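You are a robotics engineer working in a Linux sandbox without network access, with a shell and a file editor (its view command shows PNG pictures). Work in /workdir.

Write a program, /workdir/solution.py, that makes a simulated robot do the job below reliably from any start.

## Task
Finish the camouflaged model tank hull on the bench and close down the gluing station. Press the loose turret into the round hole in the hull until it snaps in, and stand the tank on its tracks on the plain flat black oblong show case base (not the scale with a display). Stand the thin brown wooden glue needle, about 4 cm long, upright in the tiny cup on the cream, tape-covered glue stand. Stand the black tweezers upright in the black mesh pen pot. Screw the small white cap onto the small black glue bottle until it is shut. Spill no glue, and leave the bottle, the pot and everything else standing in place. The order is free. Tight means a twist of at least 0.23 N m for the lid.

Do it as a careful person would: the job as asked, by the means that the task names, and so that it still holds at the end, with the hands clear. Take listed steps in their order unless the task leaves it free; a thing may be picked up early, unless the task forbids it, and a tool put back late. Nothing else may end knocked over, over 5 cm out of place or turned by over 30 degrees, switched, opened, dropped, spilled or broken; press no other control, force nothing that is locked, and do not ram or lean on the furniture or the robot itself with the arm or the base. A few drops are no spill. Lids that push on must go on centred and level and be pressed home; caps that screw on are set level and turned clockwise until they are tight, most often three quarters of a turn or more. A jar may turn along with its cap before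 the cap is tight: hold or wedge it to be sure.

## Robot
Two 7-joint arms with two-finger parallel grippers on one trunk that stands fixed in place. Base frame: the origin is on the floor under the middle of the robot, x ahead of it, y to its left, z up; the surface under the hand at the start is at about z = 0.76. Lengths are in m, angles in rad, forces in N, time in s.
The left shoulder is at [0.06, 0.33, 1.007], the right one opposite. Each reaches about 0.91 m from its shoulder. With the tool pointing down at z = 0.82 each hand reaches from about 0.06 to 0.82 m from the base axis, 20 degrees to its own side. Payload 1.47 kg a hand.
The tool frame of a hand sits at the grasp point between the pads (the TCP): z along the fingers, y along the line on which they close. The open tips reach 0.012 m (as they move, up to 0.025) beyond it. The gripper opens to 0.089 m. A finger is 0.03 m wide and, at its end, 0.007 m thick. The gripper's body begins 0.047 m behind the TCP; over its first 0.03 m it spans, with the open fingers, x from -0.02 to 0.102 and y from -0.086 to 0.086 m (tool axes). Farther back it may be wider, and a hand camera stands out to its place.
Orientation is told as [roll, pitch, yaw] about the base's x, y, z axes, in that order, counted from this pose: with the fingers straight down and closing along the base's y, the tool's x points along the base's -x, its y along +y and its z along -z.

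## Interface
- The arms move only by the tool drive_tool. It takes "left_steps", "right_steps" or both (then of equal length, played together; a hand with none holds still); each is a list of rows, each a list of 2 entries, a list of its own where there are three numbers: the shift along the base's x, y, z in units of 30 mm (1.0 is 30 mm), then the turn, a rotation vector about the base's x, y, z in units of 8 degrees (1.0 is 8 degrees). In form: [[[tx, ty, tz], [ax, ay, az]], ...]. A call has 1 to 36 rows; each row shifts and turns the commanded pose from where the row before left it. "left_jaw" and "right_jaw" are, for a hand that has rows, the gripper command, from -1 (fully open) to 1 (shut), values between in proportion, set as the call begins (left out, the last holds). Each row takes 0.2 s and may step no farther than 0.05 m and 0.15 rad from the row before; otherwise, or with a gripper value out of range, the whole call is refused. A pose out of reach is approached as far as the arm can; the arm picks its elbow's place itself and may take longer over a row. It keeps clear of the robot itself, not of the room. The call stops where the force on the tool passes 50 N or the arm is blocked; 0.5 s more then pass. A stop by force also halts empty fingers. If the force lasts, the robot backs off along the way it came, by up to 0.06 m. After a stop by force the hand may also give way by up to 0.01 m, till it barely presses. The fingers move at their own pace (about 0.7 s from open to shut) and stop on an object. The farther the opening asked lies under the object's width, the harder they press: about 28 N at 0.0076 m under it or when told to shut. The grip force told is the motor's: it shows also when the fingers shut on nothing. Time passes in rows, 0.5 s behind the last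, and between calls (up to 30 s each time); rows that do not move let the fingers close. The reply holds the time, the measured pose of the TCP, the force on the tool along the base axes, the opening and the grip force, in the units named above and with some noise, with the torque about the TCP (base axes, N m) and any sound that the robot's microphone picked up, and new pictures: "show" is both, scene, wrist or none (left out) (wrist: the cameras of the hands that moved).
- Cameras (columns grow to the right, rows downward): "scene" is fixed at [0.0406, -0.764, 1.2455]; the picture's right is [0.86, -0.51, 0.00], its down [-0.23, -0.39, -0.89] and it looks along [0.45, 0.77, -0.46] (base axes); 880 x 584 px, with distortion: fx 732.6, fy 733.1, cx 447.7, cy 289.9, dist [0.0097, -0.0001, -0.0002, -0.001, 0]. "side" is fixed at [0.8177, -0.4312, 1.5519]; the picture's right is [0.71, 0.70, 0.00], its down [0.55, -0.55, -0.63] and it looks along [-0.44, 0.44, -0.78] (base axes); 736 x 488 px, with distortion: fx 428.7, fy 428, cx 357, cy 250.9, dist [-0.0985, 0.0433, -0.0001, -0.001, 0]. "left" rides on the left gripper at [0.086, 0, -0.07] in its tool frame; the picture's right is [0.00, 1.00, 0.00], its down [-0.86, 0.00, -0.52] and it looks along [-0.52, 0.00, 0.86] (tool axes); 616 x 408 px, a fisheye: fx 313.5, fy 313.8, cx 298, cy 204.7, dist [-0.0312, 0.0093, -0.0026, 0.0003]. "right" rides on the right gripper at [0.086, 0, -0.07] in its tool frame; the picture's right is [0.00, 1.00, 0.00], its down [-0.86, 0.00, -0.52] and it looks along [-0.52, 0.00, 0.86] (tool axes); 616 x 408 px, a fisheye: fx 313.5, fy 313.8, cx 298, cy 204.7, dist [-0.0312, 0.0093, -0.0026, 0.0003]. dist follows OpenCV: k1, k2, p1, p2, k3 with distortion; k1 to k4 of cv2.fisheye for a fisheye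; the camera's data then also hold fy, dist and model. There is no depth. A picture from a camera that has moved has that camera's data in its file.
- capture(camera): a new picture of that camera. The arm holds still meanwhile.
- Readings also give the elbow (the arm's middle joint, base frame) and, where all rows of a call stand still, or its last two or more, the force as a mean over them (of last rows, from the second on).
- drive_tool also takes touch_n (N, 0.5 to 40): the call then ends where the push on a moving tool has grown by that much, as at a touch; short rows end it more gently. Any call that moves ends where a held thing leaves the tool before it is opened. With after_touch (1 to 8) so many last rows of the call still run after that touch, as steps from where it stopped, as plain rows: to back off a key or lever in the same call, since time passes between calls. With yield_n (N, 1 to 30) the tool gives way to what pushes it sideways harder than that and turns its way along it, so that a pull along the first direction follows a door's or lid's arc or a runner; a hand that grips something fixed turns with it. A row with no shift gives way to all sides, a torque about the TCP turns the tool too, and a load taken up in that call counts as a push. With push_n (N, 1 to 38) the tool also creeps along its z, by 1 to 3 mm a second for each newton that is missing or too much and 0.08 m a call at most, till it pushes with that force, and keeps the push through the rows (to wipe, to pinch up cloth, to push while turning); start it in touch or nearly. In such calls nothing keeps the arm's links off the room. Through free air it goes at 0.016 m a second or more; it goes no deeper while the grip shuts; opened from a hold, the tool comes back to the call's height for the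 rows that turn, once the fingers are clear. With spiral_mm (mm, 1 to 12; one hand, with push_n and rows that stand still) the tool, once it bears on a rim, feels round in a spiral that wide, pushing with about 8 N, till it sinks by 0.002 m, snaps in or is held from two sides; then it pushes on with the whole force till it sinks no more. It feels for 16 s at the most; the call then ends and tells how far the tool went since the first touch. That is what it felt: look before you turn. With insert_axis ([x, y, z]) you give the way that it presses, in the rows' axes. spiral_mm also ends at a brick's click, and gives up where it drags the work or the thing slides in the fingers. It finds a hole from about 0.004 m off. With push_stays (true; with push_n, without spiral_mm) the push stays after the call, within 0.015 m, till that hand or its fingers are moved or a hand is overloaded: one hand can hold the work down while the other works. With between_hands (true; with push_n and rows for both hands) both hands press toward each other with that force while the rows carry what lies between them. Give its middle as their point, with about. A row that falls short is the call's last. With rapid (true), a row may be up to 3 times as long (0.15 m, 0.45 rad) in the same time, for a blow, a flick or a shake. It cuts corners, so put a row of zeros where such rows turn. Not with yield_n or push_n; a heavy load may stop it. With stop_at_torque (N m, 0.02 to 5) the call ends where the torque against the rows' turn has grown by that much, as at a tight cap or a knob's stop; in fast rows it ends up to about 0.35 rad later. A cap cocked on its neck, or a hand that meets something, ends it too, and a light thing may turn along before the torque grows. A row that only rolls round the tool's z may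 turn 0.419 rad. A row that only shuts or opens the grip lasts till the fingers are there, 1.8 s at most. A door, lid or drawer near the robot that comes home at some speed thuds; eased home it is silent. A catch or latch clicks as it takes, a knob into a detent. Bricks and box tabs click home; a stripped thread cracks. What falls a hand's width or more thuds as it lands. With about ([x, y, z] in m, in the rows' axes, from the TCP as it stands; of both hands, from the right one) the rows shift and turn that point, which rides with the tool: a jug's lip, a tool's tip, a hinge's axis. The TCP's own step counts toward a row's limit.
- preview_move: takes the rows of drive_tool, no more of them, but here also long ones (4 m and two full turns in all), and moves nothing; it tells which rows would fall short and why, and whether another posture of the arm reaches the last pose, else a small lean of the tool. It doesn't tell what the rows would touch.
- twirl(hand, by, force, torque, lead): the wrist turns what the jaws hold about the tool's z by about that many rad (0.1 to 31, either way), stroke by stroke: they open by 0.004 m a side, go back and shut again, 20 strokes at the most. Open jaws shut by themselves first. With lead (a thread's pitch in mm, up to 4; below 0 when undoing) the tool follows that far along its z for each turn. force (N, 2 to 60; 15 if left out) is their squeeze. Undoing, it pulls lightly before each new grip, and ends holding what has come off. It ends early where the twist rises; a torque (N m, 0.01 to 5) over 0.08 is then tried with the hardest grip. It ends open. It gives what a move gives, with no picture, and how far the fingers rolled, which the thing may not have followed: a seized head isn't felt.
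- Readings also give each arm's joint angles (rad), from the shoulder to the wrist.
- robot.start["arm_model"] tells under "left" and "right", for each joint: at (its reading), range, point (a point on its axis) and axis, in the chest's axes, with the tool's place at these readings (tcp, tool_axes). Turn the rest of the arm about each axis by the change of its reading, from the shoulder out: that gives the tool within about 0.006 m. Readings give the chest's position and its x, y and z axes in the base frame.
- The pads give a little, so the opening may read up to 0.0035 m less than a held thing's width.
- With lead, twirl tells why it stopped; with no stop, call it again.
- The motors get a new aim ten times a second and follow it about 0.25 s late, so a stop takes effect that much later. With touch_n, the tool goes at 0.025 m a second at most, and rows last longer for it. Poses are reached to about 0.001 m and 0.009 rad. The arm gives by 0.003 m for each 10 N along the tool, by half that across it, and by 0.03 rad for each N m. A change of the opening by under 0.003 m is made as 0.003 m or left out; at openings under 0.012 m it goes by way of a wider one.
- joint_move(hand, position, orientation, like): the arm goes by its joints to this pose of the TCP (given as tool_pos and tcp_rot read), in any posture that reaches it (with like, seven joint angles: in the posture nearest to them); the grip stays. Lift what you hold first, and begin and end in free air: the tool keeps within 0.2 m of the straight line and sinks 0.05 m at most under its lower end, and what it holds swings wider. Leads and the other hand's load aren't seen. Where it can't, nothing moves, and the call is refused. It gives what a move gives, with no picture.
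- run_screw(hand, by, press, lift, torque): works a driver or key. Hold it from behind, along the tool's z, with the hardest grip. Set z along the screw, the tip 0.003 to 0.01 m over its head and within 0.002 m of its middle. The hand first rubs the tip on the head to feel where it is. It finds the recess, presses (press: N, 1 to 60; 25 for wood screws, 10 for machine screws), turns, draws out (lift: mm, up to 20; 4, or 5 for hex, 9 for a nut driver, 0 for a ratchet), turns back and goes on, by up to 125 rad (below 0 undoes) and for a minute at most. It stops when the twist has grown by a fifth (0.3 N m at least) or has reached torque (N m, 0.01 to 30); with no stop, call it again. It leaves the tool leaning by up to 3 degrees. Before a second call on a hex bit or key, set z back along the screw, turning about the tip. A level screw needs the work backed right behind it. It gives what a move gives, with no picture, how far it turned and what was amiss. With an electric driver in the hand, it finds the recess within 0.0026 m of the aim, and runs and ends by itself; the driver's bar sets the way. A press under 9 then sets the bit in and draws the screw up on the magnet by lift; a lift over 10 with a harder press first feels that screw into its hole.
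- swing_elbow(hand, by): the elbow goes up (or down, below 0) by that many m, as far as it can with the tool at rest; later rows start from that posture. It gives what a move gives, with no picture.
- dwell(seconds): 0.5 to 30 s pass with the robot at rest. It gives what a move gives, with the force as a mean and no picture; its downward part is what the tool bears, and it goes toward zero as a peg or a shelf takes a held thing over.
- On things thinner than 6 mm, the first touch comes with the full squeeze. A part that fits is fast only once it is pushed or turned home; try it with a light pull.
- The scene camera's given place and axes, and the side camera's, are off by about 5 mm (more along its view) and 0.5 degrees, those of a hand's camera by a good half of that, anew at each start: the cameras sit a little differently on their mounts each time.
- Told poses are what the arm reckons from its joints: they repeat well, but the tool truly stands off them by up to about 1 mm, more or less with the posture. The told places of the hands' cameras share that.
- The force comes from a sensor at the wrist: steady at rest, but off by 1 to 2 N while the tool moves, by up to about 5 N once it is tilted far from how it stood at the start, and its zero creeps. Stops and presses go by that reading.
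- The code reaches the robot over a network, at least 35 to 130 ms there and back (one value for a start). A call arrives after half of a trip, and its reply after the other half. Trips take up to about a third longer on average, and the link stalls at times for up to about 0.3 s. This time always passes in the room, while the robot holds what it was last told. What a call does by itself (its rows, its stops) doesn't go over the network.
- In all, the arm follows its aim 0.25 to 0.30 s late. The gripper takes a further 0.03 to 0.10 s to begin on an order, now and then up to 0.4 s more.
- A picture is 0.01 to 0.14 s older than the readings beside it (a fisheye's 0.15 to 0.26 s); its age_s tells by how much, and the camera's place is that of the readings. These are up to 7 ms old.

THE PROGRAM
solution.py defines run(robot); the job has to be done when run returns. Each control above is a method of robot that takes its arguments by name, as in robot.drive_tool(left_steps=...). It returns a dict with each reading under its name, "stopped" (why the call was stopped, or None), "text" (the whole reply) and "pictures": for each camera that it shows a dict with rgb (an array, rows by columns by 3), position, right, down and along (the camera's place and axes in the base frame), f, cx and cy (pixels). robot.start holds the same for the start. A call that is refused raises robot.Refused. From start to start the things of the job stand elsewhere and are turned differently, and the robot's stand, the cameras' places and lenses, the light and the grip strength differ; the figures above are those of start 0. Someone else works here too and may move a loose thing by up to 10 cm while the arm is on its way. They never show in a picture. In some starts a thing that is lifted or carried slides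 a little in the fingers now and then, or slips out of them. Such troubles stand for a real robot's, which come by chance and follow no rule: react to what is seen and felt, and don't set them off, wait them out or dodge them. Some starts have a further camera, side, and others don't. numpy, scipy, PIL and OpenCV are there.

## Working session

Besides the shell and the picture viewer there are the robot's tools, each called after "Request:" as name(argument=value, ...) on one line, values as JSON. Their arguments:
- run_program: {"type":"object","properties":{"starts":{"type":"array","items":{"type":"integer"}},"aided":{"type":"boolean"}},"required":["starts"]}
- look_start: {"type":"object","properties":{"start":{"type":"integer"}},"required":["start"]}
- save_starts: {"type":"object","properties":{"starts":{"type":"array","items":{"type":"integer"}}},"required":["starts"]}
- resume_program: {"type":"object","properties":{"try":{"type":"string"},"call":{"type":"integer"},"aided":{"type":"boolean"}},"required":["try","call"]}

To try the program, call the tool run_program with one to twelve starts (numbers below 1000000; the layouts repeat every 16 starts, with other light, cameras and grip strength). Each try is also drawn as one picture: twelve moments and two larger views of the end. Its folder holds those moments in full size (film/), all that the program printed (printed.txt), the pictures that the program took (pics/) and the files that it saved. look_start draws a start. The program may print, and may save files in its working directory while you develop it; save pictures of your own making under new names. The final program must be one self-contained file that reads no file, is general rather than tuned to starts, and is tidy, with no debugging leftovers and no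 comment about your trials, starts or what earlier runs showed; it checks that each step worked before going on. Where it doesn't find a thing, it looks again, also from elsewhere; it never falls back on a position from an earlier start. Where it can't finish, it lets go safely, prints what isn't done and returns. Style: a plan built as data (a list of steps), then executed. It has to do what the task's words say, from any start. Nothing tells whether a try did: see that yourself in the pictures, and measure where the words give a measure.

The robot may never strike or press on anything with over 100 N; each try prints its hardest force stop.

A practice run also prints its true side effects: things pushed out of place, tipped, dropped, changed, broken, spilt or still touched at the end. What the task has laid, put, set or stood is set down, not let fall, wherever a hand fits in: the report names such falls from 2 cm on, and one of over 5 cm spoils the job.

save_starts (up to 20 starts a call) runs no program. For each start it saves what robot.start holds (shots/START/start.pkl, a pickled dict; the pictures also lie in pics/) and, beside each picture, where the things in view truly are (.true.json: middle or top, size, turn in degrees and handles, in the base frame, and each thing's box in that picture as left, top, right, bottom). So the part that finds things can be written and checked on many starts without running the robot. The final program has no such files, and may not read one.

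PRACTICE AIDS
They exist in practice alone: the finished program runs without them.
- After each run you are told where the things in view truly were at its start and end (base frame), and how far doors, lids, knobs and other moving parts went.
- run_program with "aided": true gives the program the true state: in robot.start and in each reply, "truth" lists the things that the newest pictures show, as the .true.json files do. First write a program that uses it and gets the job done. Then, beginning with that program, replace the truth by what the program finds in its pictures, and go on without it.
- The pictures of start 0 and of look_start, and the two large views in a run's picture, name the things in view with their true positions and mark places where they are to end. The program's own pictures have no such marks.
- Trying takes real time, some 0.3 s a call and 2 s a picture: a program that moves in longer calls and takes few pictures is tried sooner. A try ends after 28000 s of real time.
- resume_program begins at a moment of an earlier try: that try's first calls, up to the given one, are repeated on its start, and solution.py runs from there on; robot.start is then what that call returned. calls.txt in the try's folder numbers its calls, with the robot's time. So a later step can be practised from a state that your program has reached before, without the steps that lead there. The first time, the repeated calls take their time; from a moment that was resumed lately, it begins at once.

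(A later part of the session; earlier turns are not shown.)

```bash
cd /workdir; cat src/f_job.py
```

```text
# ------------------------------------------------------------------------- taking and carrying

CAP_WIDTH, TURRET_WIDTH = 0.0172, 0.0335
PEG_PLAY, PEG_LENGTH = 0.0012, 0.0048       # of the turret in its hole
TIGHT = 0.29                                # N m; the cap needs 0.23
TIP = 0.0252                                # from the TCP to the ends of the nearly shut fingers


@dataclass
class Grip:
    """How a thing is taken.  The lowest corner of the fingertips goes to the point (along, up) of the thing."""
    along: float
    up: float
    slants: list                            # (heading from the thing's direction, tilt, cost)
    gap: float
    width: float                            # the opening when it is held
    bite: float = None                      # if the fingers feel for the bench: how far they press on after that
    pitch: float = 0.0                      # by how much the thing is tipped toward the heading before it is put down
    groping: float = math.inf


def spare(along, width, bite, headings=(0, math.pi), up=0.0):
    """A grip that feels its way down, whatever lies under the thing or beside it."""
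    slants = [(heading, tilt * DEG, 4) for heading in headings for tilt in (25, -25, 38, -38)]
    return Grip(along, up, slants, width + 0.008, width, bite, groping=5)


def tipping(along, width, headings, pitch=90 * DEG):
    """A grip from the side, by which the thing can be tipped over."""
    return Grip(along, 0.002, [(heading, 66 * DEG, 0) for heading in headings], width + 0.012, width, pitch=pitch)


UPRIGHT = [(0, 0, 0), (math.pi, 0, 0)]
BY_THE_TAIL = [(0, tilt * DEG, 0) for tilt in (50, 38, 25, 12, 0)] + [(math.pi, -tilt * DEG, 0) for tilt in (25, 12, 0)]

# For each form, the grip by which the thing is taken for its job.
GRIPS = {
    "cap": [Grip(0, 0.004, [(heading, 0, 0) for heading in circle(12)], 0.033, CAP_WIDTH)],
    "turret": [Grip(0, 0.0075, UPRIGHT, 0.042, TURRET_WIDTH)],
    "tank": [Grip(0, DECK + 0.002, UPRIGHT, 0.046, TURRET_WIDTH)],
    "tweezers": [Grip(-0.056, 0, BY_THE_TAIL, 0.02, 0.0028, -0.0005)],
    "flat tweezers": [Grip(-0.056, 0, BY_THE_TAIL, 0.02, 0.0082, 0.001)],
    "needle": [Grip(0.0008, 0, [(0, 63 * DEG, 0), (0, 57 * DEG, 2.5), (0, 49 * DEG, 5)], 0.0135, 0.0035, 0.003)],
}

# And those by which it is laid out afresh if that won't do.
TURRET_SPARES = [spare(-0.004, TURRET_WIDTH, -0.004, up=-0.004), spare(0.055, 0.003, -0.002, up=-0.004)]
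SPARE_GRIPS = {
    "cap": [spare(0, CAP_WIDTH, -0.003, circle(12))],
    "lying cap": [tipping(-0.005, CAP_WIDTH, [0]), spare(0, CAP_WIDTH, -0.002)],
    "upturned cap": [tipping(0, CAP_WIDTH, circle(12)), spare(0, CAP_WIDTH, -0.003, circle(12))],
    "turret": TURRET_SPARES,
    "turret on the hull": TURRET_SPARES,
    "upturned turret": [tipping(-0.002, TURRET_WIDTH, [math.pi], 108 * DEG), *TURRET_SPARES],
    "tank": [spare(0, TURRET_WIDTH, None, up=DECK + 0.002)],
    "tweezers": [spare(along, 0.0028, -0.0005) for along in (-0.035, -0.01, 0.015)],
    "flat tweezers": [spare(along, 0.0082, 0.001) for along in (-0.035, -0.015, 0.005)],
    "needle": [spare(0, 0.0035, 0.002)],
}


class Hold:
    """A thing in a hand, which took it by the grip at the pose."""

    def __init__(self, name, thing, grip, pose):
        across = tool_axes(pose)[:, 1]
        self.thing = replace(thing, place=thing.place + across * (across @ (pose[:3] - thing.point(grip.along))))
        self.name, self.grip, self.pose = name, grip, pose
        self.balls = np.c_[self.in_tool(self.thing.spread(BALLS[name][:, :3])), BALLS[name][:, 3]]

    def in_tool(self, points):
        return (points - self.pose[:3]) @ tool_axes(self.pose)

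    def standing(self, point, angle):
        """The pose in which the thing's foot is at the point, turned to the angle."""
        return Thing(point, angle).like(self.thing, self.pose)

    def on_end(self, along, up, point, heading, lean=0.0):
        """The pose in which the thing stands on its point (along, up), its top leaning back from the heading."""
        side = np.sign(math.cos(self.pose[3] - self.thing.angle))
        tilt = self.pose[4] - side * math.pi / 2 + lean
        return pose_for(point, heading, tilt, self.in_tool(self.thing.point(along, up)))

    def laid(self, point, angle):
        """The pose in which the thing, turned to the angle and tipped by the grip's pitch, comes down at the point."""
        pose = pose_for(point, self.standing(point, angle)[3], self.pose[4] - self.grip.pitch, self.in_tool(self.thing.place))
        balls = carried(self.balls, pose[:3], tool_axes(pose))
        return moved(pose, UP * (point[2] - min(balls[:, 2] - balls[:, 3])))

    def left_at(self, pose):
        """The thing as it will lie on the bench if it is let go at the pose."""
        foot = pose[:3] + tool_axes(pose) @ self.in_tool(self.thing.place)
        return Thing(level(foot, BENCH), pose[3] + (0 if self.grip.pitch else self.thing.angle - self.pose[3]), self.thing.form)


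def pinching(point, heading, tilt):
    """The pose that brings the lowest corner of the fingertips to the point."""
    return pose_for(point, heading, tilt, (-0.0148 * np.sign(tilt), 0, TIP))


def grip_ways(grips, thing, hands):
    ways = []
    for grip in grips.get(thing.form, []):
        for turned, tilt, cost in grip.slants:
            pose = pinching(thing.point(grip.along, grip.up), thing.angle + turned, tilt)
            poses = [overhead(thing.place, pose[3]), moved(pose, UP * 0.035), pose]
            ways += [Way(hand, poses, grip.gap, cost, grip, grip.groping) for hand in hands]
    return ways


def take(bench, name, way):
    """From the way's first pose, go down to the thing, which may lie on top of something, and shut the fingers."""
    hand, grip, (_, above, pose) = way.hand, way.grip, way.poses
    bench.forms[name] = FORMS.get(name, [name])
    hand.set_gap(way.gap)
    hand.go(above)
    hand.touch(pose if grip.bite is None else moved(pose, -UP * 0.004), 2.5)
    higher = max(hand.place[2] - pose[2] - 0.0015, 0)
    if higher > 0.027:
        raise Setback(f"the hand met something on its way down to the {name}")
    if grip.bite:
        hand.line(moved(hand.pose, -UP * grip.bite))
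    hand.set_gap(0)
    if not 0.5 < hand.gap / grip.width < 1.5:
        raise Setback(f"the fingers shut to {hand.gap:.4f} m, which is not the {name}")
    thing = bench.things.pop(name)
    hand.hold = Hold(name, replace(thing, place=thing.point(0, higher)), grip, hand.pose)


def fetch(bench, name, grips, placings, target=None):
    """Take the thing by a grip that suits one of the placings, after a look at their target; return the hand."""
    def onward(route):
        hand, pose, grip = route.way.hand, route.way.poses[-1], route.way.grip
        hold, room = Hold(name, bench.things[name], grip, pose), bench.room(name)
        ways = feasible(bench.room(name, target), cleared(room, placings(hand, hold), grip.width, hold.balls))
        direct = hand.direct_routes(room, ways, pose, route.trail[-1], grip.width, hold.balls)
        return (0 if direct else 15) + min((route.cost for route in direct or hand.joint_routes(room, ways)), default=math.inf)

    hands = bench.hands
    if target:
        hands = [bench.plan(grip_ways(grips, bench.things[name], hands), name, then=onward)[0].way.hand]
        bench.inspect(target, hands)
    way = bench.approach(name, lambda thing: grip_ways(grips, thing, hands), then=onward)
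    take(bench, name, way)
    return way.hand


def handy_places(bench, name):
    """Bare places near the thing at which it would be easy to take, with what speaks against each."""
    thing, room, bare = bench.things[name], bench.room(name), bareness(bench.views)
    grips = {thing.form: (GRIPS.get(thing.form) or SPARE_GRIPS[thing.form])[:1]}
    points = np.mgrid[0.2:0.7:0.01, -0.5:0.5:0.01, :1].reshape(3, -1).T + UP * BENCH
    costs = 10 * norm(points - thing.place) + penalty(np.minimum(bare(points), room.clearance(np.c_[points, 0 * points[:, 0]][:, None])), 0.025, 0.06)
    places = []
    for _ in range(6):
        point, cost = points[costs.argmin()], costs.min()
        costs[norm(points - point) < 0.06] = np.inf
        for there in (Thing(point, thing.angle + turned, thing.form) for turned in circle(8)):
            cramped = penalty(min(bare(there.spread(BALLS[name][:, :3])) - BALLS[name][:, 3]), 0.002, 0.02)
            routes = [route for hand in bench.hands if np.isfinite(cost + cramped)
                      for route in hand.joint_routes(room, feasible(room, grip_ways(grips, there, [hand])))]
            if routes:
                places.append((cost + cramped + min(route.cost for route in routes), there))
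    return sorted(places, key=lambda place: place[0])[:16]


def lay_out(bench, name):
    """Move a thing that is hard to take as it lies to a handy place, tipping it over if it has to be."""
    def placings(hand, hold):
        poses = [(hold.laid(there.place, there.angle), cost) for cost, there in places]
        return [Way(hand, [moved(pose, UP * 0.03), pose], hold.grip.gap, cost) for pose, cost in poses]

    places = handy_places(bench, name)
    hand = fetch(bench, name, SPARE_GRIPS, placings)
    way = bench.reach(placings(hand, hand.hold))
    if not hand.touch(moved(way.poses[1], -UP * 0.015), 2):
        raise Setback(f"there was nothing under the {name}")
    bench.things[name] = hand.hold.left_at(hand.pose)
    release(hand, way.gap)


def carry(bench, name, target, placings):
    """Take the thing to the first pose of one of the placings at the target, and return that way."""
    def at_target(hand, hold):
        return placings(hand, hold, bench.things[target])

    bench.where(target)
    bench.park(bench.inspect(name, bench.hands))
    try:
        hand = fetch(bench, name, GRIPS, at_target, target)
    except Missing:
        raise
    except Setback as setback:
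        bench.stand_clear()
        lay_out(bench, name)
        raise Setback(f"{setback}, so the {name} has been laid out afresh") from None
    return bench.reach(at_target(hand, hand.hold), target)


def release(hand, gap):
    hand.hold = None
    hand.set_gap(gap)
    hand.go(moved(hand.pose, UP * 0.05))
    hand.set_gap(WIDE_OPEN)


def peck(hand, pose, play, depth):
    """Feel for a hole whose rim the load would meet at the pose: first on the rim, then where it is likeliest to be."""
    spots = np.mgrid[-4:4.1:0.25, -4:4.1:0.25, :1].reshape(3, -1).T * play
    chance = np.exp(-norm(spots) / play)
    near = norm(spots[:, None] - spots) < play
    rim, height, spot = pose[2], hand.place[2], tool_axes(pose)[:, 1] * 5 * play
    for _ in range(28):
        hand.go(raised(hand.pose, height), raised(moved(pose, spot), height))
        if not hand.touch(moved(pose, spot - UP * (depth + 0.008))):
            raise Setback(f"there was nothing under the {hand.hold.name}")
        if hand.place[2] < rim - 0.7 * depth:
            return
        rim = max(rim, hand.place[2])
        chance[norm((pose[:3] + spots - hand.place)[:, :2]) < play] *= 0.2
        height, spot = rim + 0.004, spots[(near @ chance).argmax()]
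    raise Setback(f"the {hand.hold.name} would not go in")


# ------------------------------------------------------------------------------------- the steps

def set_cap(bench):
    """Set the cap on the bottle's neck and turn it onto the thread."""
    stroke = 195 * DEG

    def placings(hand, hold, bottle):
        poses = [hold.standing(bottle.point(0, BOTTLE_TOP), angle) for angle in circle(12)]
        return [Way(hand, [moved(pose, UP * 0.02), pose, pose - [0, 0, 0.01, stroke, 0]], hold.grip.width) for pose in poses]

    way = carry(bench, "cap", "bottle", placings)
    hand = way.hand
    peck(hand, way.poses[1], 0.001, 0.01)
    hand.press([[0, 0, 0, 0, 0, -stroke / 24]] * 24, 18)
    release(hand, 0.033)
    return Thing(level(hand.place, BENCH))


def twist(hand, axis):
    """The clockwise moment on the hand about the upright line through the point."""
    return -hand.read("moment")[2] - np.cross(hand.place - axis, hand.read("wrist_force"))[2]


def wrench(hand, first, axis, stroke):
    """Turn the cap in strokes from the first pose; tells whether the hand on the bottle came to feel it tight."""
    for _ in range(12):
        hand.go(first)
        slack = twist(hand.other, axis)
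        hand.set_gap(0)
        if abs(hand.gap - CAP_WIDTH) > 0.002:
            return False
        for _ in range(6):
            hand.drive([[0, 0, 0, 0, 0, -stroke / 24]] * 4, about=(axis - hand.place).tolist())
            if twist(hand.other, axis) - slack > TIGHT:
                return True
        hand.set_gap(0.028)
    return False


def tighten_cap(bench):
    """One hand holds the bottle low down while the other turns the cap, stroke by stroke, till it is tight."""
    name, stroke = "capped bottle", 0.7

    def nip(bottle, up, heading, tilt):
        return pinching(bottle.point(0, up) + compass(heading) * 0.004 * np.sign(tilt), heading, tilt)

    def holdings(bottle):
        poses = [nip(bottle, 0.018, heading, tilt * DEG) for heading in circle(24) for tilt in (65, 58)]
        return [Way(hand, [overhead(bottle.place, pose[3], 0.22), moved(pose, UP * 0.07), pose], 0.04)
                for hand in bench.hands for pose in poses]

    def turnings(bottle, hands):
        ways = []
        for heading in circle(24):
            for tilt in np.array([-45, -35, -28, 42, 52, 62]) * DEG:
                first, last = (nip(bottle, 0.058, heading + side * stroke / 2, tilt) for side in (1, -1))
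                ways += [Way(hand, [moved(first, -tool_axes(first)[:, 2] * 0.05), first, last], 0.028) for hand in hands]
        return ways

    def partner_cost(route):
        costs, balls = partners[route.way.hand.other]
        holder = route.way.hand.balls(route.trail[-1], 0.027)
        return (costs + crowding(balls, holder).max(-1)).min() if len(costs) else math.inf

    partners = {}
    for hand in bench.hands:
        routes = hand.joint_routes(bench.room(), feasible(bench.room(name), turnings(bench.where(name), [hand])))
        partners[hand] = (np.array([route.cost for route in routes]),
                          np.array([hand.balls(route.trail[::4], 0.028) for route in routes]))
    way = bench.approach(name, holdings, then=partner_cost)
    holder, hand, bottle = way.hand, way.hand.other, bench.things[name]
    holder.set_gap(way.gap)
    holder.go(way.poses[1], moved(way.poses[2], UP * 0.025))
    if holder.touch(way.poses[2], 4) and holder.place[2] > way.poses[2][2] + 0.003:
        raise Setback("the hand met something on its way down to the bottle")
    holder.set_gap(0)
    if abs(holder.gap - 0.0265) > 0.003:
        raise Setback("the hand did not get hold of the bottle")
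    hand.set_gap(0.028)
    back, first, _ = bench.reach(turnings(bottle, [hand]), name).poses
    tight = wrench(hand, first, bottle.point(0, 0.068), stroke)
    hand.set_gap(0.028)
    hand.go(first, back)
    bench.park(hand)
    if not tight:
        raise Setback("the cap did not get tight")
    release(holder, 0.04)
    return bottle


def set_turret(bench):
    """Set the turret's peg into the hole, with the gun forward if the arm can."""
    def placings(hand, hold, hull):
        poses = [hold.standing(hull.point(0, DECK), hull.angle + turned) for turned in (0, math.pi)]
        return [Way(hand, [moved(pose, UP * 0.016), moved(pose, UP * 0.005)], hold.grip.width, cost) for pose, cost in zip(poses, (0, 3))]

    way = carry(bench, "turret", "hull", placings)
    peck(way.hand, moved(way.poses[1], -UP * 0.005), PEG_PLAY, PEG_LENGTH)
    release(way.hand, 0.046)
    return bench.things["hull"]


def press_turret(bench):
    """Press on the turret with the shut fingers, then lift it a little: once it has snapped in, the hull comes along."""
    way = bench.approach("tank", lambda tank: grip_ways(GRIPS, tank, bench.hands))
    hand, tank, (_, above, pose) = way.hand, bench.things["tank"], way.poses
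    for _ in range(3):
        hand.go(above)
        hand.set_gap(0)
        if not hand.touch(pose):
            raise Setback("there was no turret under the fingers")
        hand.press(np.zeros((12, 6)), 34)
        hand.go(above)
        unloaded = hand.lift()
        take(bench, "tank", way)
        bench.things["tank"], seat = tank, hand.pose
        hand.go(moved(seat, UP * 0.01))
        if unloaded - hand.lift() > 0.65:
            hand.touch(moved(seat, -UP * 0.002))
            release(hand, 0.046)
            return tank
        peck(hand, moved(pose, UP * PEG_LENGTH), PEG_PLAY, PEG_LENGTH)
        release(hand, 0.046)
    raise Setback("the turret did not snap in")


def stand_tank(bench):
    """Lift the tank by its turret and set it down in the middle of the show case base."""
    def placings(hand, hold, case):
        poses = [hold.standing(case.point(0, CASE_TOP), case.angle + turned) for turned in (0, math.pi)]
        return [Way(hand, [moved(pose, UP * 0.016), pose], hold.grip.width) for pose in poses]

    way = carry(bench, "tank", "case", placings)
    hand, pose = way.hand, way.poses[1]
    if not hand.touch(moved(pose, -UP * 0.008)):
        raise Setback("the tank did not come to stand on the base")
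    release(hand, 0.046)
    return bench.things["case"]


def stand_tweezers(bench):
    """Lower the tweezers, tips first, to the floor of the pot, and let them lean on its rim."""
    def placings(hand, hold, pot):
        return [Way(hand, [hold.on_end(0.07, 0.0045, pot.point(0, up) - compass(heading) * aside * np.sign(lean), heading, lean)
                           for aside, up in ((0, POT_TOP + 0.02), (0.011, POT_FLOOR))], 0.02)
                for heading in circle(12) for lean in (12 * DEG, -12 * DEG)]

    way = carry(bench, "tweezers", "pot", placings)
    hand, (above, pose) = way.hand, way.poses
    hand.go(pose + (above - pose) * 0.9, step=0.01)
    if not hand.touch(moved(pose, -UP * 0.01), 2) or hand.place[2] > pose[2] + 0.012:
        raise Setback("the tweezers did not come to the floor of the pot")
    release(hand, 0.02)
    return bench.things["pot"]


def stand_needle(bench):
    """Lower the needle, pin first, till it is just off the cup's floor, leaning a little toward the near rim."""
    def placings(hand, hold, cup):
        ways = []
        for heading in circle(24):
            for lean in (9 * DEG, -9 * DEG):
                toward = -compass(heading) * np.sign(lean)
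                tips = cup.point(0, CUP_DEPTH + 0.015), cup.point(0, CUP_DEPTH), cup.point(0, 0.002) + 0.001 * toward
                ways.append(Way(hand, [hold.on_end(0.0288, 0.001, tip, heading, lean) for tip in tips], 0.0135, 3 + 3 * toward[0]))
        return ways

    way = carry(bench, "needle", "cup", placings)
    way.hand.go(*way.poses[1:], step=0.008)
    release(way.hand, 0.0135)
    return bench.things["cup"]


@dataclass
class Step:
    """A step works on its target and returns where the result, which takes the target's place, has to show."""
    name: str
    do: callable
    target: str
    result: str
    needs: str = None                       # the step that has to be done first


PLAN = [
    Step("set the cap on the bottle", set_cap, "bottle", "capped bottle"),
    Step("screw the cap tight", tighten_cap, "capped bottle", "capped bottle", needs="set the cap on the bottle"),
    Step("stand the tweezers in the pen pot", stand_tweezers, "pot", "filled pot"),
    Step("stand the needle in the glue cup", stand_needle, "cup", "filled cup"),
    Step("set the turret into the hull", set_turret, "hull", "tank"),
    Step("press the turret home", press_turret, "tank", "tank", needs="set the turret into the hull"),
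    Step("stand the tank on the show case base", stand_tank, "case", "tank on its base", needs="press the turret home"),
]


def work(bench, step):
    """Do the step and check its result.

    A thing that slips on the way may still have come to where it belongs; only with the turret, that doesn't show.
    """
    try:
        expected = step.do(bench)
    except Slip as slip:
        if step.result == "tank":
            raise
        print(f"setback, {step.name}: {slip}")
        bench.stand_clear()
        expected = bench.things[step.target]
    bench.confirm(step.target, step.result, expected)


def attempt(bench, step, done):
    """Try the step once, keep the set of steps that are done up to date, and take the hands away."""
    bench.tried.clear()
    try:
        work(bench, step)
        done.add(step.name)
        print(f"done: {step.name}")
    except Setback as setback:
        print(f"setback, {step.name}: {setback}")
        bench.mishaps += bench.tried
        for earlier in PLAN:
            if isinstance(setback, Missing) and earlier.result in setback.args:
                done.discard(earlier.name)
                bench.things.pop(earlier.result, None)
    try:
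        bench.stand_clear()
    except Setback as setback:
        print(f"setback on standing clear: {setback}")


def run(robot):
    bench, done = Bench(robot), set()
    try:
        bench.search("curing box", "bottle", "pot", "case", "hull", "cup", "turret", "cap", "tweezers", "needle")
    except Setback as setback:
        print(f"setback on looking round: {setback}")
    for _ in range(3):
        for step in PLAN:
            for _ in range(3):
                if step.name not in done and (not step.needs or step.needs in done):
                    attempt(bench, step, done)
    for step in PLAN:
        if step.name not in done:
            print(f"not done: {step.name}")
```

```bash
cd /workdir; cat src/b_arm.py src/c_hand.py
```

```text
# ------------------------------------------------------------------------------ arms and the room

FINGERS, BODY, LINKS = slice(0, 46), slice(46, 66), slice(66, 74)     # the balls round a whole arm


def tip_reach(gap):
    """How far the fingertips stand out beyond the TCP at this opening."""
    return float(np.interp(gap, [0, 0.011, 0.022, 0.045, 0.067, WIDE_OPEN],
                           [0.0244, 0.025, 0.0253, 0.0236, 0.0195, 0.0124]))


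def hand_balls(gap):
    """Balls (x, y, z, radius; tool axes) that cover the fingers, and those of the rest of the hand."""
    tip, y = tip_reach(gap), gap / 2
    fingers = [(x, y + 0.0035, tip - back, 0.0035)
               for x in (-0.012, -0.004, 0.004, 0.012) for back in (0.0035, 0.013, 0.025, 0.037)]
    fingers += [(x, y + 0.008, tip - back, 0.005) for x in (-0.004, 0.004) for back in (0.012, 0.024, 0.036)]
    fingers += [(0, y + 0.014, tip - 0.05, 0.012)]
    body = [(0, 0.04 + 0.41 * gap, -0.04 - 0.3 * gap, 0.013), (0, 0.02 + 0.25 * gap, -0.045, 0.014),
            (0, 0.032, -0.067, 0.023), (0, 0.011, -0.067, 0.023), (0, 0.024, -0.1, 0.03), (0, 0.014, -0.135, 0.039)]
    fingers, body = (np.vstack([part, np.multiply(part, [1, -1, 1, 1])]) for part in (fingers, body))
    middle = [(-0.037, 0, -0.099, 0.022), (-0.036, 0, -0.112, 0.021), (-0.015, 0, -0.08, 0.022), (0.09, 0, -0.08, 0.019),
              (0.07, 0, -0.097, 0.01), (0.05, 0, -0.111, 0.01), (0, 0, -0.18, 0.05), (0, 0, -0.23, 0.05)]
    return fingers, np.vstack([body, middle])


def carried(balls, place, axes):
    """Tool-frame balls in the base frame, for any array of tool places and axes."""
    centres = place[..., None, :] + balls[:, :3] @ np.swapaxes(axes, -1, -2)
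    return np.concatenate([centres, np.broadcast_to(balls[:, 3:], centres.shape[:-1] + (1,))], -1)


def ball_gap(a, b):
    """Least distance between two sets of balls (next to last axis)."""
    a, b = a.astype(np.float32), b.astype(np.float32)
    apart = a[..., :3] @ np.swapaxes(-2 * b[..., :3], -1, -2)
    apart += (a[..., :3] ** 2).sum(-1)[..., :, None]
    apart += (b[..., :3] ** 2).sum(-1)[..., None, :] + 1e-6
    np.sqrt(apart, out=apart)
    apart -= a[..., :, None, 3]
    apart -= b[..., None, :, 3]
    return apart.reshape(*apart.shape[:-2], apart.shape[-2] * apart.shape[-1]).min(-1)


class Chain:
    """Kinematics of one arm; every method takes whole arrays of postures."""

    UPPER = np.array([0.0525, 0, 0.293])
    FORE = np.array([-0.0775, 0, 0.3425])
    HAND = np.array([-0.076, 0, 0.2468])
    FLIP = np.diag([-1.0, -1.0, 1.0])

    def __init__(self, model, chest):
        self.shoulder = np.add(model["point"][0], chest)
        self.limits = np.array(model["range"])
        self.limits[3, 0] = 0.48                # the arm is stretched straight at 0.4
        self.sign = np.ones(7)
        self.sign[::2] = np.sign(model["axis"][0][2])

    def forward(self, q):
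        """Place and axes of the tool, the elbow, the wrist, and the axes of the seven links."""
        links, axes = [], np.eye(3)
        for joint in range(7):
            axes = axes @ turn(2 - joint % 2, q[..., joint] * self.sign[joint])
            links.append(axes)
        elbow = self.shoulder + links[2] @ self.UPPER
        wrist = elbow + links[3] @ self.FORE
        return wrist + links[5] @ self.HAND, axes @ self.FLIP, elbow, wrist, links

    def postures(self, pose):
        """All postures that reach the pose, on a grid of angles of the last joint."""
        q7 = np.linspace(*self.limits[6], 240)
        r6 = tool_axes(pose) @ self.FLIP @ turn(2, -q7)
        span = pose[:3] - r6 @ self.HAND - self.shoulder
        length = norm(span, keepdims=True)
        a, b = norm(self.UPPER), norm(self.FORE)
        found = []
        with np.errstate(invalid="ignore", divide="ignore"):
            q4 = (np.arccos((length[:, 0] ** 2 - a * a - b * b) / (2 * a * b))
                  + math.atan2(*self.UPPER[::2]) - math.atan2(*self.FORE[::2]))
            bend = turn(1, q4)
            u, u3 = span / length, (self.UPPER + bend @ self.FORE) / length
            v3 = np.cross([0, 1, 0], u3)
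            along = (u * r6[:, :, 1]).sum(1, keepdims=True)
            across = r6[:, :, 1] - along * u
            size = norm(across, keepdims=True)
            cos = -((bend[:, :, 2] * u3).sum(1) / (bend[:, :, 2] * v3).sum(1))[:, None] * along / size
            for side in (1, -1):
                v = (cos * across + side * np.sqrt(1 - cos ** 2) * np.cross(u, across)) / size
                r3 = np.stack([u, v, np.cross(u, v)], 2) @ np.stack([u3, v3, np.cross(u3, v3)], 1)
                rest = np.swapaxes(r3 @ bend, 1, 2) @ r6
                q5, q6 = np.arctan2(-rest[:, 0, 1], rest[:, 1, 1]), np.arctan2(-rest[:, 2, 0], rest[:, 2, 2])
                for k in (1, -1):
                    found.append(np.c_[np.arctan2(k * r3[:, 1, 2], k * r3[:, 0, 2]), k * np.arccos(r3[:, 2, 2]),
                                       np.arctan2(k * r3[:, 2, 1], -k * r3[:, 2, 0]), q4, q5, q6, q7])
            q = np.vstack(found) * self.sign
            return q[self.leeway(q).min(1) > 0.15]

    def good_postures(self, pose, count):
        """The most relaxed postures at the pose, unlike each other."""
        q, chosen = self.postures(pose), []
        q = q[np.argsort(self.strain(q))]
        while len(q) and len(chosen) < count:
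            chosen.append(q[0])
            q = q[norm(q - q[0]) > 1.0]
        return chosen

    def leeway(self, q):
        return np.minimum(q - self.limits[:, 0], self.limits[:, 1] - q)

    def strain(self, q):
        """How awkward a posture is: joints near their limits, a low elbow, twisted arms."""
        low_elbow = self.shoulder[2] + 0.3 - self.forward(q)[2][..., 2]
        return (12 * (np.clip(0.45 - self.leeway(q), 0, None) ** 2).sum(-1) + 2 * low_elbow
                + 0.05 * q[..., 2] ** 2 + 0.02 * q[..., 4] ** 2)

    def follow(self, q, path):
        """The postures through which the robot's least-motion control takes q along the paths."""
        goal_axes, trail, miss = tool_axes(path), [], 0
        for step in range(path.shape[-2]):
            for _ in range(2):
                place, axes, elbow, wrist, links = self.forward(q)
                pivots = np.stack([self.shoulder + 0 * place] * 3 + [elbow, wrist, wrist, place], -2)
                spins = np.stack([link[..., 2 - j % 2] for j, link in enumerate(links)], -2) * self.sign[:, None]
                rates = np.concatenate([np.cross(spins, place[..., None, :] - pivots), spins], -1)
                twist = np.cross(axes, goal_axes[..., step, :, :], axis=-2).sum(-1) / 2
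                error = np.concatenate([path[..., step, :3] - place, twist], -1)
                square = np.swapaxes(rates, -1, -2) @ rates + 1e-5 * np.eye(6)
                q = q + (rates @ np.linalg.solve(square, error[..., None]))[..., 0]
            trail.append(q)
            miss = np.maximum(miss, norm(error[..., :3]))
        return np.stack(trail, -2), miss

    def link_balls(self, q):
        """Balls round the upper arm (three), the forearm (three) and the wrist (two)."""
        _, _, elbow, wrist, links = self.forward(q)
        knee = elbow + links[3][..., 0] * self.FORE[0]
        centres = [self.shoulder + 0 * elbow, (self.shoulder + elbow) / 2, elbow, 0.8 * knee + 0.2 * wrist,
                   0.55 * knee + 0.45 * wrist, 0.25 * knee + 0.75 * wrist, wrist, wrist + links[5][..., 0] * self.HAND[0]]
        radii = np.broadcast_to([0.075, 0.075, 0.075, 0.06, 0.055, 0.055, 0.06, 0.05], elbow.shape[:-1] + (8,))
        return np.concatenate([np.stack(centres, -2), radii[..., None]], -1)


class Room:
    """What stands on the bench, as outlines with heights, for measuring clearances."""

    CELL, CORNER, CELLS = 0.002, np.array([-0.1, -0.9]), (600, 900)

    def __init__(self, blocks):
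        cells = {}
        for outline, top in blocks:
            corners = np.round((outline - self.CORNER)[:, ::-1] / self.CELL).astype(np.int32)
            cells.setdefault(top, []).append(corners.tobytes())
        self.layers = [(np.float32(top), self.distances(*outlines)) for top, outlines in cells.items()]

    @staticmethod
    @lru_cache(32)
    def distances(*outlines):
        """For each cell, the square of the level distance to the nearest of the outlines."""
        free = np.ones(Room.CELLS, np.uint8)
        for outline in outlines:
            cv2.fillPoly(free, [np.frombuffer(outline, np.int32).reshape(-1, 2)], 0)
        return (cv2.distanceTransform(free, cv2.DIST_L2, 5).ravel() * np.float32(Room.CELL)) ** 2

    def clearance(self, balls, floor=-1.0):
        cell = np.clip(np.round((balls[..., :2] - self.CORNER) / self.CELL).astype(int), 0, np.subtract(self.CELLS, 1))
        cell, z = cell[..., 0] * self.CELLS[1] + cell[..., 1], balls[..., 2].astype(np.float32)
        square = np.full_like(z, np.inf)
        for top, aside in self.layers:
            np.minimum(square, aside[cell] + np.maximum(z - top, 0) ** 2, out=square)
        return (np.minimum(np.sqrt(square), z - floor) - balls[..., 3]).min(-1)

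# --------------------------------------------------------------------------------------- motion

DOWNWARD = np.diag([-1.0, 1.0, -1.0])       # tool axes at roll, pitch and yaw 0
TRUNK = np.array([(0.06, y, z, 0.065) for y in (0.33, -0.33) for z in (0.78, 0.86, 0.94)]
                 + [(-0.1, 0, z, 0.04) for z in np.arange(0.8, 1.6, 0.06)])
NO_LOAD = np.zeros((0, 4))
HEADROOM = 0.012                            # least clearance of the fingers and their load in flight
FLIGHT_LEVELS = [0.82, 0.835, 0.85, 0.88, 0.92, 0.97, 1.03, 1.1]


@dataclass
class Way:
    """One way of doing something: the poses that a hand goes through, and what speaks against it."""
    hand: "Hand"
    poses: list
    gap: float
    cost: float = 0.0
    grip: "Grip" = None                     # by which it takes something
    groping: float = math.inf               # what it costs if there is something in the way of the fingers


@dataclass
class Route:
    """How a hand gets to a way and on through it: the key poses, and the trail of its postures."""
    cost: float
    way: Way
    keys: list
    by_joints: bool                         # whether it first has to go by its joints to the trail's start
    trail: np.ndarray = None


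def rows_through(place, axes, poses):
    """The shifts and turns that lead from the place and axes through the poses."""
    turns = tool_axes(poses) @ np.swapaxes([axes, *tool_axes(poses[:-1])], 1, 2)
    return np.c_[np.diff([place, *poses[:, :3]], axis=0), Rotation.from_matrix(turns).as_rotvec()]


def in_short_rows(rows):
    """The same motion, with rows that are too long for the robot cut into equal parts."""
    parts = np.maximum(np.ceil(np.maximum(norm(rows[:, :3]) / 0.049, norm(rows[:, 3:]) / 0.148)), 1).astype(int)
    return list(np.repeat(rows / parts[:, None], parts, 0))


def penalty(clearance, least, ample):
    """0 with ample clearance, rising to 3 at the least that is allowed, endless below that."""
    return np.where(clearance < least, np.inf, 3 * np.clip((ample - clearance) / (ample - least), 0, 1) ** 2)


def crowding(arms, other):
    """Penalty for how close an arm, in any array of postures, comes to the other; both are given as balls."""
    cost = penalty(np.minimum(ball_gap(arms[..., LINKS, :], other), ball_gap(arms, other[LINKS])), 0.04, 0.08)
    close = norm(arms[..., 0, :3] - other[0, :3]) < 0.35
    near = arms[close]
    bodies = np.minimum(ball_gap(near[:, BODY], other[:LINKS.start]), ball_gap(near[:, FINGERS], other[BODY]))
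    cost[close] += penalty(bodies, 0.004, 0.03) + penalty(ball_gap(near[:, FINGERS], other[FINGERS]), 0.0, 0.005)
    return cost


def flight_cost(room, place, axes, gap, load):
    """Penalty for how close a hand and its load come to things at these places in the air."""
    fingers, body = hand_balls(gap)
    ends = room.clearance(carried(np.vstack([fingers, load]), place, axes), CLUTTER)
    return (penalty(room.clearance(carried(body, place, axes), CLUTTER), 0.005, 0.03)
            + np.where(ends < HEADROOM, np.inf, 0))


class Hand:
    """One arm with its gripper: readings, straight moves, and routes that keep clear of everything."""

    def __init__(self, robot, side, readings):
        self.robot, self.side, self.readings = robot, side, readings
        self.chain = Chain(robot.start["arm_model"][side], robot.start["chest position"])
        self.other = None
        self.hold = None                        # what the hand has picked up
        self.aim = None                         # the commanded place and axes, while they are known
        self.rest = np.array([0.3, math.copysign(0.44, self.chain.shoulder[1]), 1.12])

    def read(self, name):
        return np.array(self.readings[f"{self.side}_{name}"])

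    place = property(lambda self: self.read("tool_pos"))
    axes = property(lambda self: Rotation.from_euler("xyz", self.read("tcp_rot")).as_matrix() @ DOWNWARD)
    joints = property(lambda self: self.read("joint angles"))
    gap = property(lambda self: float(self.read("finger_gap")))
    load = property(lambda self: self.hold.balls if self.hold else NO_LOAD)
    airy = property(lambda self: AIRY + len(self.load) * 0.008)

    @property
    def pose(self):
        axes = self.axes
        return np.r_[self.place, math.atan2(axes[0, 1], -axes[1, 1]), math.atan2(axes[2, 0], -axes[2, 2])]

    def call(self, control, **arguments):
        try:
            reply = getattr(self.robot, control)(**arguments)
        except self.robot.Refused as refusal:
            raise Setback(f"{control} was refused: {refusal}") from None
        self.readings.update(reply)
        return reply

    def picture(self):
        return self.robot.capture(camera=self.side)["pictures"][self.side]

    def steps(self, rows):
        """The robot's form of the rows; here a row is a shift in m and a rotation vector in rad."""
        return {f"{self.side}_steps": [[(row[:3] / 0.03).tolist(), (row[3:] / (8 * DEG)).tolist()]
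                                       for row in np.asarray(rows, float)]}

    def drive(self, rows, gap=None, **options):
        options.update(self.steps(rows))
        if gap is not None:
            options[f"{self.side}_jaw"] = float(np.clip(1 - 2 * gap / WIDE_OPEN, -1, 1))
        aim, self.aim = self.aim, None
        reply = self.call("drive_tool", **options)
        self.check_hold()
        if gap is not None and not reply["stopped"]:
            self.aim = aim
        return reply

    def check_hold(self):
        if self.hold and self.gap < self.hold.grip.width / 2:
            raise Slip(f"the {self.hold.name} slipped out of the fingers")

    def set_gap(self, gap):
        self.drive(np.zeros((1, 6)), gap)

    def line(self, *poses, step=None, **options):
        """Straight through the poses, turning the short way round; tells why it stopped, if it did."""
        step = step or (0.03 if self.hold else 0.04)
        keys = np.array([self.pose, *poses])
        keys[:, 3] = np.unwrap(keys[:, 3])
        (place, axes), rows = self.aim or (self.place, self.axes), []
        for a, b in zip(keys, keys[1:]):
            count = max(math.ceil(norm(b[:3] - a[:3]) / step), math.ceil(norm(b[3:] - a[3:]) / 0.13), 1)
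            if rows and rows[-1][:3] @ (b - a)[:3] < 0.9 * norm(rows[-1][:3]) * norm((b - a)[:3]):
                rows.append(np.zeros(6))        # the arm would cut the corner otherwise
            rows += in_short_rows(rows_through(place, axes, between([a, b], count)[1:]))
            place, axes = b[:3], tool_axes(b)
        for first in range(0, len(rows), 36):
            reply = self.drive(rows[first:first + 36], **options)
            if reply["stopped"]:
                return reply["stopped"]
            if any("out of reach" in key for key in reply):
                raise Setback(f"the {self.side} arm was at the end of its reach")
        self.aim = place, axes
        return None

    def go(self, *poses, **options):
        """Like line, but the hand has to get there."""
        for _ in range(3):
            stopped = self.line(*poses, **options)
            if stopped and "left the tool" not in stopped:
                raise Setback(f"the {self.side} hand was {stopped}")
            if not stopped:
                if norm(self.place - poses[-1][:3]) < 0.002 and abs(self.axes - tool_axes(poses[-1])).max() < 0.03:
                    return
                self.aim, poses = None, poses[-1:]
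        raise Setback(f"the {self.side} hand did not reach its place")

    def touch(self, pose, force=3.0):
        """Slowly toward the pose; tells whether something was met on the way."""
        return bool(self.line(pose, step=0.004, touch_n=force))

    def press(self, rows, force):
        """Push down with the force through the rows, then ease off."""
        self.drive(rows, push_n=force)
        self.drive([[0, 0, 0.0003 * max(self.lift() - 3, 0), 0, 0, 0]])

    def lift(self):
        """The steady upward force on the hand."""
        self.drive(np.zeros((4, 6)))
        return self.read("mean force")[2]

    def balls(self, q=None, gap=None):
        """Balls round the whole arm, as it stands unless told otherwise."""
        q = self.joints if q is None else q
        hand = carried(np.vstack(hand_balls(self.gap if gap is None else gap)), *self.chain.forward(q)[:2])
        return np.concatenate([hand, self.chain.link_balls(q)], -2)

    def arm_cost(self, room, trails, gap):
        """Penalty for trails of postures: strain, and closeness to the room and to the robot.

        A trail that begins in the present posture may take a few steps to get out of a tight spot.
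        """
        balls = self.balls(trails, gap)
        body, links = balls[..., BODY, :], balls[..., LINKS, :]
        own = np.minimum(ball_gap(np.concatenate([balls[..., :LINKS.start:3, :], links[..., 2:, :]], -2), TRUNK),
                         ball_gap(body, links[..., :4, :]))
        cost = (penalty(room.clearance(links[..., 1:, :], CLUTTER), 0.01, 0.04) + penalty(own, 0.0, 0.03)
                + penalty(self.chain.leeway(trails).min(-1), 0.12, 0.3) / 3 + self.chain.strain(trails))
        cost += crowding(balls, self.other.balls())
        leaving = np.logical_and.accumulate(np.isinf(cost), -1) & (norm(trails - self.joints) < 0.6)
        return 0.5 * (np.where(leaving, 3, cost).max(-1) + cost[..., -1])

    def rated(self, room, routes, postures):
        """The routes that the arm can follow from the postures, with that cost added."""
        if not routes:
            return []
        trails, miss = self.chain.follow(np.array(postures), between([route.keys for route in routes], 12))
        steps = norm(np.diff(trails, axis=1))
        costs = self.arm_cost(room, trails, max(route.way.gap for route in routes)) + 0.04 * steps.sum(1)
        costs[(miss > 0.004) | (steps.max(1) > 0.9)] = np.inf
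        return [replace(route, cost=route.cost + cost, trail=trail)
                for route, cost, trail in zip(routes, costs, trails) if np.isfinite(cost)]

    def direct_routes(self, room, ways, here, q, gap, load):
        """Routes up, across and down from the pose here, which leave the posture to the robot."""
        routes, haste = [], 2 if len(load) else 1
        for way in ways:
            first = way.poses[0]
            short = wrap(first[3] - here[3])
            for swing in (short, short - math.copysign(math.tau, short))[:1 + (abs(short) > 0.6)]:
                poses = np.add(way.poses, [0, 0, 0, here[3] + swing - first[3], 0])
                heights = np.unique(np.maximum(FLIGHT_LEVELS, min(here[2], first[2])))
                legs = np.array([[here, raised(here, z), raised(poses[0], z), poses[0]] for z in heights])
                paths = between(legs[:, 1:], 14)
                cost = flight_cost(room, paths[..., :3], tool_axes(paths), gap, load).max(-1)
                cost += haste * (2 * norm(np.diff(legs[..., :3], axis=1)).sum(1) + 0.15 * abs(swing))
                if np.isfinite(cost.min()):
                    routes.append(Route(way.cost + cost.min(), way, [*legs[cost.argmin()], *poses[1:]], False))
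        return self.rated(room, routes, [q] * len(routes))

    def joint_routes(self, room, ways):
        """Routes by the joints to a fresh posture high above each way's first pose."""
        routes, postures = [], []
        for way in ways:
            above = raised(way.poses[0], self.airy)
            for q in self.chain.good_postures(above, 4):
                effort = 2 * norm(above[:3] - self.place) + 0.1 * norm(q - self.joints) + (6 if self.hold else 0.8)
                routes.append(Route(way.cost + effort, way, [above, *way.poses], True))
                postures.append(q)
        return self.rated(room, routes, postures)

    def swing_keys(self, room, start, goal):
        """Postures through which the joints can go from start to goal, or None."""
        halfway = (start + goal) / 2
        rests = self.chain.good_postures(np.r_[self.rest, 0, 0], 3)
        for via in ([], [halfway - [0, 0.3 * np.sign(halfway[1]), 0, 0, 0, 0, 0]], *([q] for q in rests)):
            keys = np.array([start, *via, goal])
            trail = between(keys, 30)
            flight = flight_cost(room, *self.chain.forward(trail)[:2], self.gap, self.load).max()
            if np.isfinite(flight + self.arm_cost(room, trail, self.gap)):
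                return keys
        return None

    def move_joints(self, goal, depth=0):
        """Go by the joints to the posture, in halves where the robot finds no way."""
        place, axes = self.chain.forward(goal)[:2]
        with warnings.catch_warnings():
            warnings.simplefilter("ignore")     # any of the angles will do where they aren't unique
            angles = Rotation.from_matrix(axes @ DOWNWARD).as_euler("xyz")
        try:
            reply = self.call("joint_move", hand=self.side, position=place.tolist(),
                              orientation=angles.tolist(), like=goal.tolist())
        except Setback:
            if depth == 2:
                raise
            self.move_joints((self.joints + goal) / 2, depth + 1)
            return self.move_joints(goal, depth + 1)
        self.aim = None
        self.check_hold()
        if reply["stopped"]:
            raise Setback(f"the {self.side} arm was {reply['stopped']}")

    def rise(self, room):
        """Up to where the posture may change, and toward the shoulder if the arm is too short otherwise."""
        top, inward = raised(self.pose, self.airy), compass(bearing(self.chain.shoulder - self.place))
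        for pull in (0, 0.06, 0.12, 0.18):
            way = Way(self, [moved(top, inward * pull)], self.gap)
            for route in self.direct_routes(room, [way], self.pose, self.joints, self.gap, self.load):
                return self.go(*route.keys[1:])
        return self.go(top)

    def travel(self, room, route):
        """Go along the route to the first pose of its way, unless it turns out to be barred; tells which."""
        if not route.by_joints:
            rows = rows_through(self.place, self.axes, between(route.keys, 7)[1:])
            if any("fall short" in key for key in self.call("preview_move", **self.steps(rows))):
                return False
            up, across, down = route.keys[1:4]
            self.go(up, (up + across) / 2, across, down)
            return True
        self.rise(room)
        keys = self.swing_keys(room, self.joints, route.trail[0])
        if keys is None:
            return False
        for a, b in zip(keys, keys[1:]):
            for q in between([a, b], math.ceil(abs(b - a)[:6].max() / 0.7 + 0.01))[1:]:
                self.move_joints(q)
        self.go(route.way.poses[0])
        return True


def cleared(room, ways, gap, load):
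    """The ways with their first pose raised as far as it takes to fly there."""
    kept = []
    for way in ways:
        firsts = np.add(way.poses[0], np.outer(np.arange(0, 0.2, 0.005), [0, 0, 1, 0, 0]))
        cost = flight_cost(room, firsts[:, :3], tool_axes(firsts), gap, load) + 0.06 * np.arange(len(firsts))
        if np.isfinite(cost.min()):
            kept.append(replace(way, poses=[firsts[cost.argmin()], *way.poses[1:]], cost=way.cost + 0.06 * cost.argmin()))
    return kept


def feasible(room, ways):
    """The ways on which the hand itself stays clear of things, with their closeness added to the cost."""
    kept = []
    for way in ways:
        path = between([way.poses[0], *way.poses], 5)
        fingers, body = (carried(balls, path[:, :3], tool_axes(path)) for balls in hand_balls(way.gap))
        cost = (penalty(room.clearance(body, BENCH), 0.003, 0.02)
                + np.minimum(penalty(room.clearance(fingers), 0.0, 0.008), way.groping)).max()
        if np.isfinite(cost):
            kept.append(replace(way, cost=way.cost + float(cost)))
    return kept


def plan_routes(room, work_room, ways, then=None):
    """Routes to the ways, the best first.

    work_room is the room without what the ways are meant to touch.  then tells, for a route, the
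    cost of what has to follow it.
    """
    routes = []
    for hand in dict.fromkeys(way.hand for way in ways):
        own = feasible(work_room, cleared(room, [way for way in ways if way.hand is hand], hand.gap, hand.load))
        routes += hand.direct_routes(room, own, hand.pose, hand.joints, hand.gap, hand.load)
        routes += hand.joint_routes(room, own)
    routes.sort(key=lambda route: route.cost)
    if then:
        whole, least = [], math.inf
        for route in routes[:150]:
            if whole and route.cost + least - 0.5 > whole[0].cost:
                break
            more = then(route)
            if np.isfinite(more):
                least = min(least, more, 3.0)
                whole = sorted(whole + [replace(route, cost=route.cost + more)], key=lambda route: route.cost)
        routes = whole
    if not routes:
        raise Setback("no arm can get there")
    return routes
```

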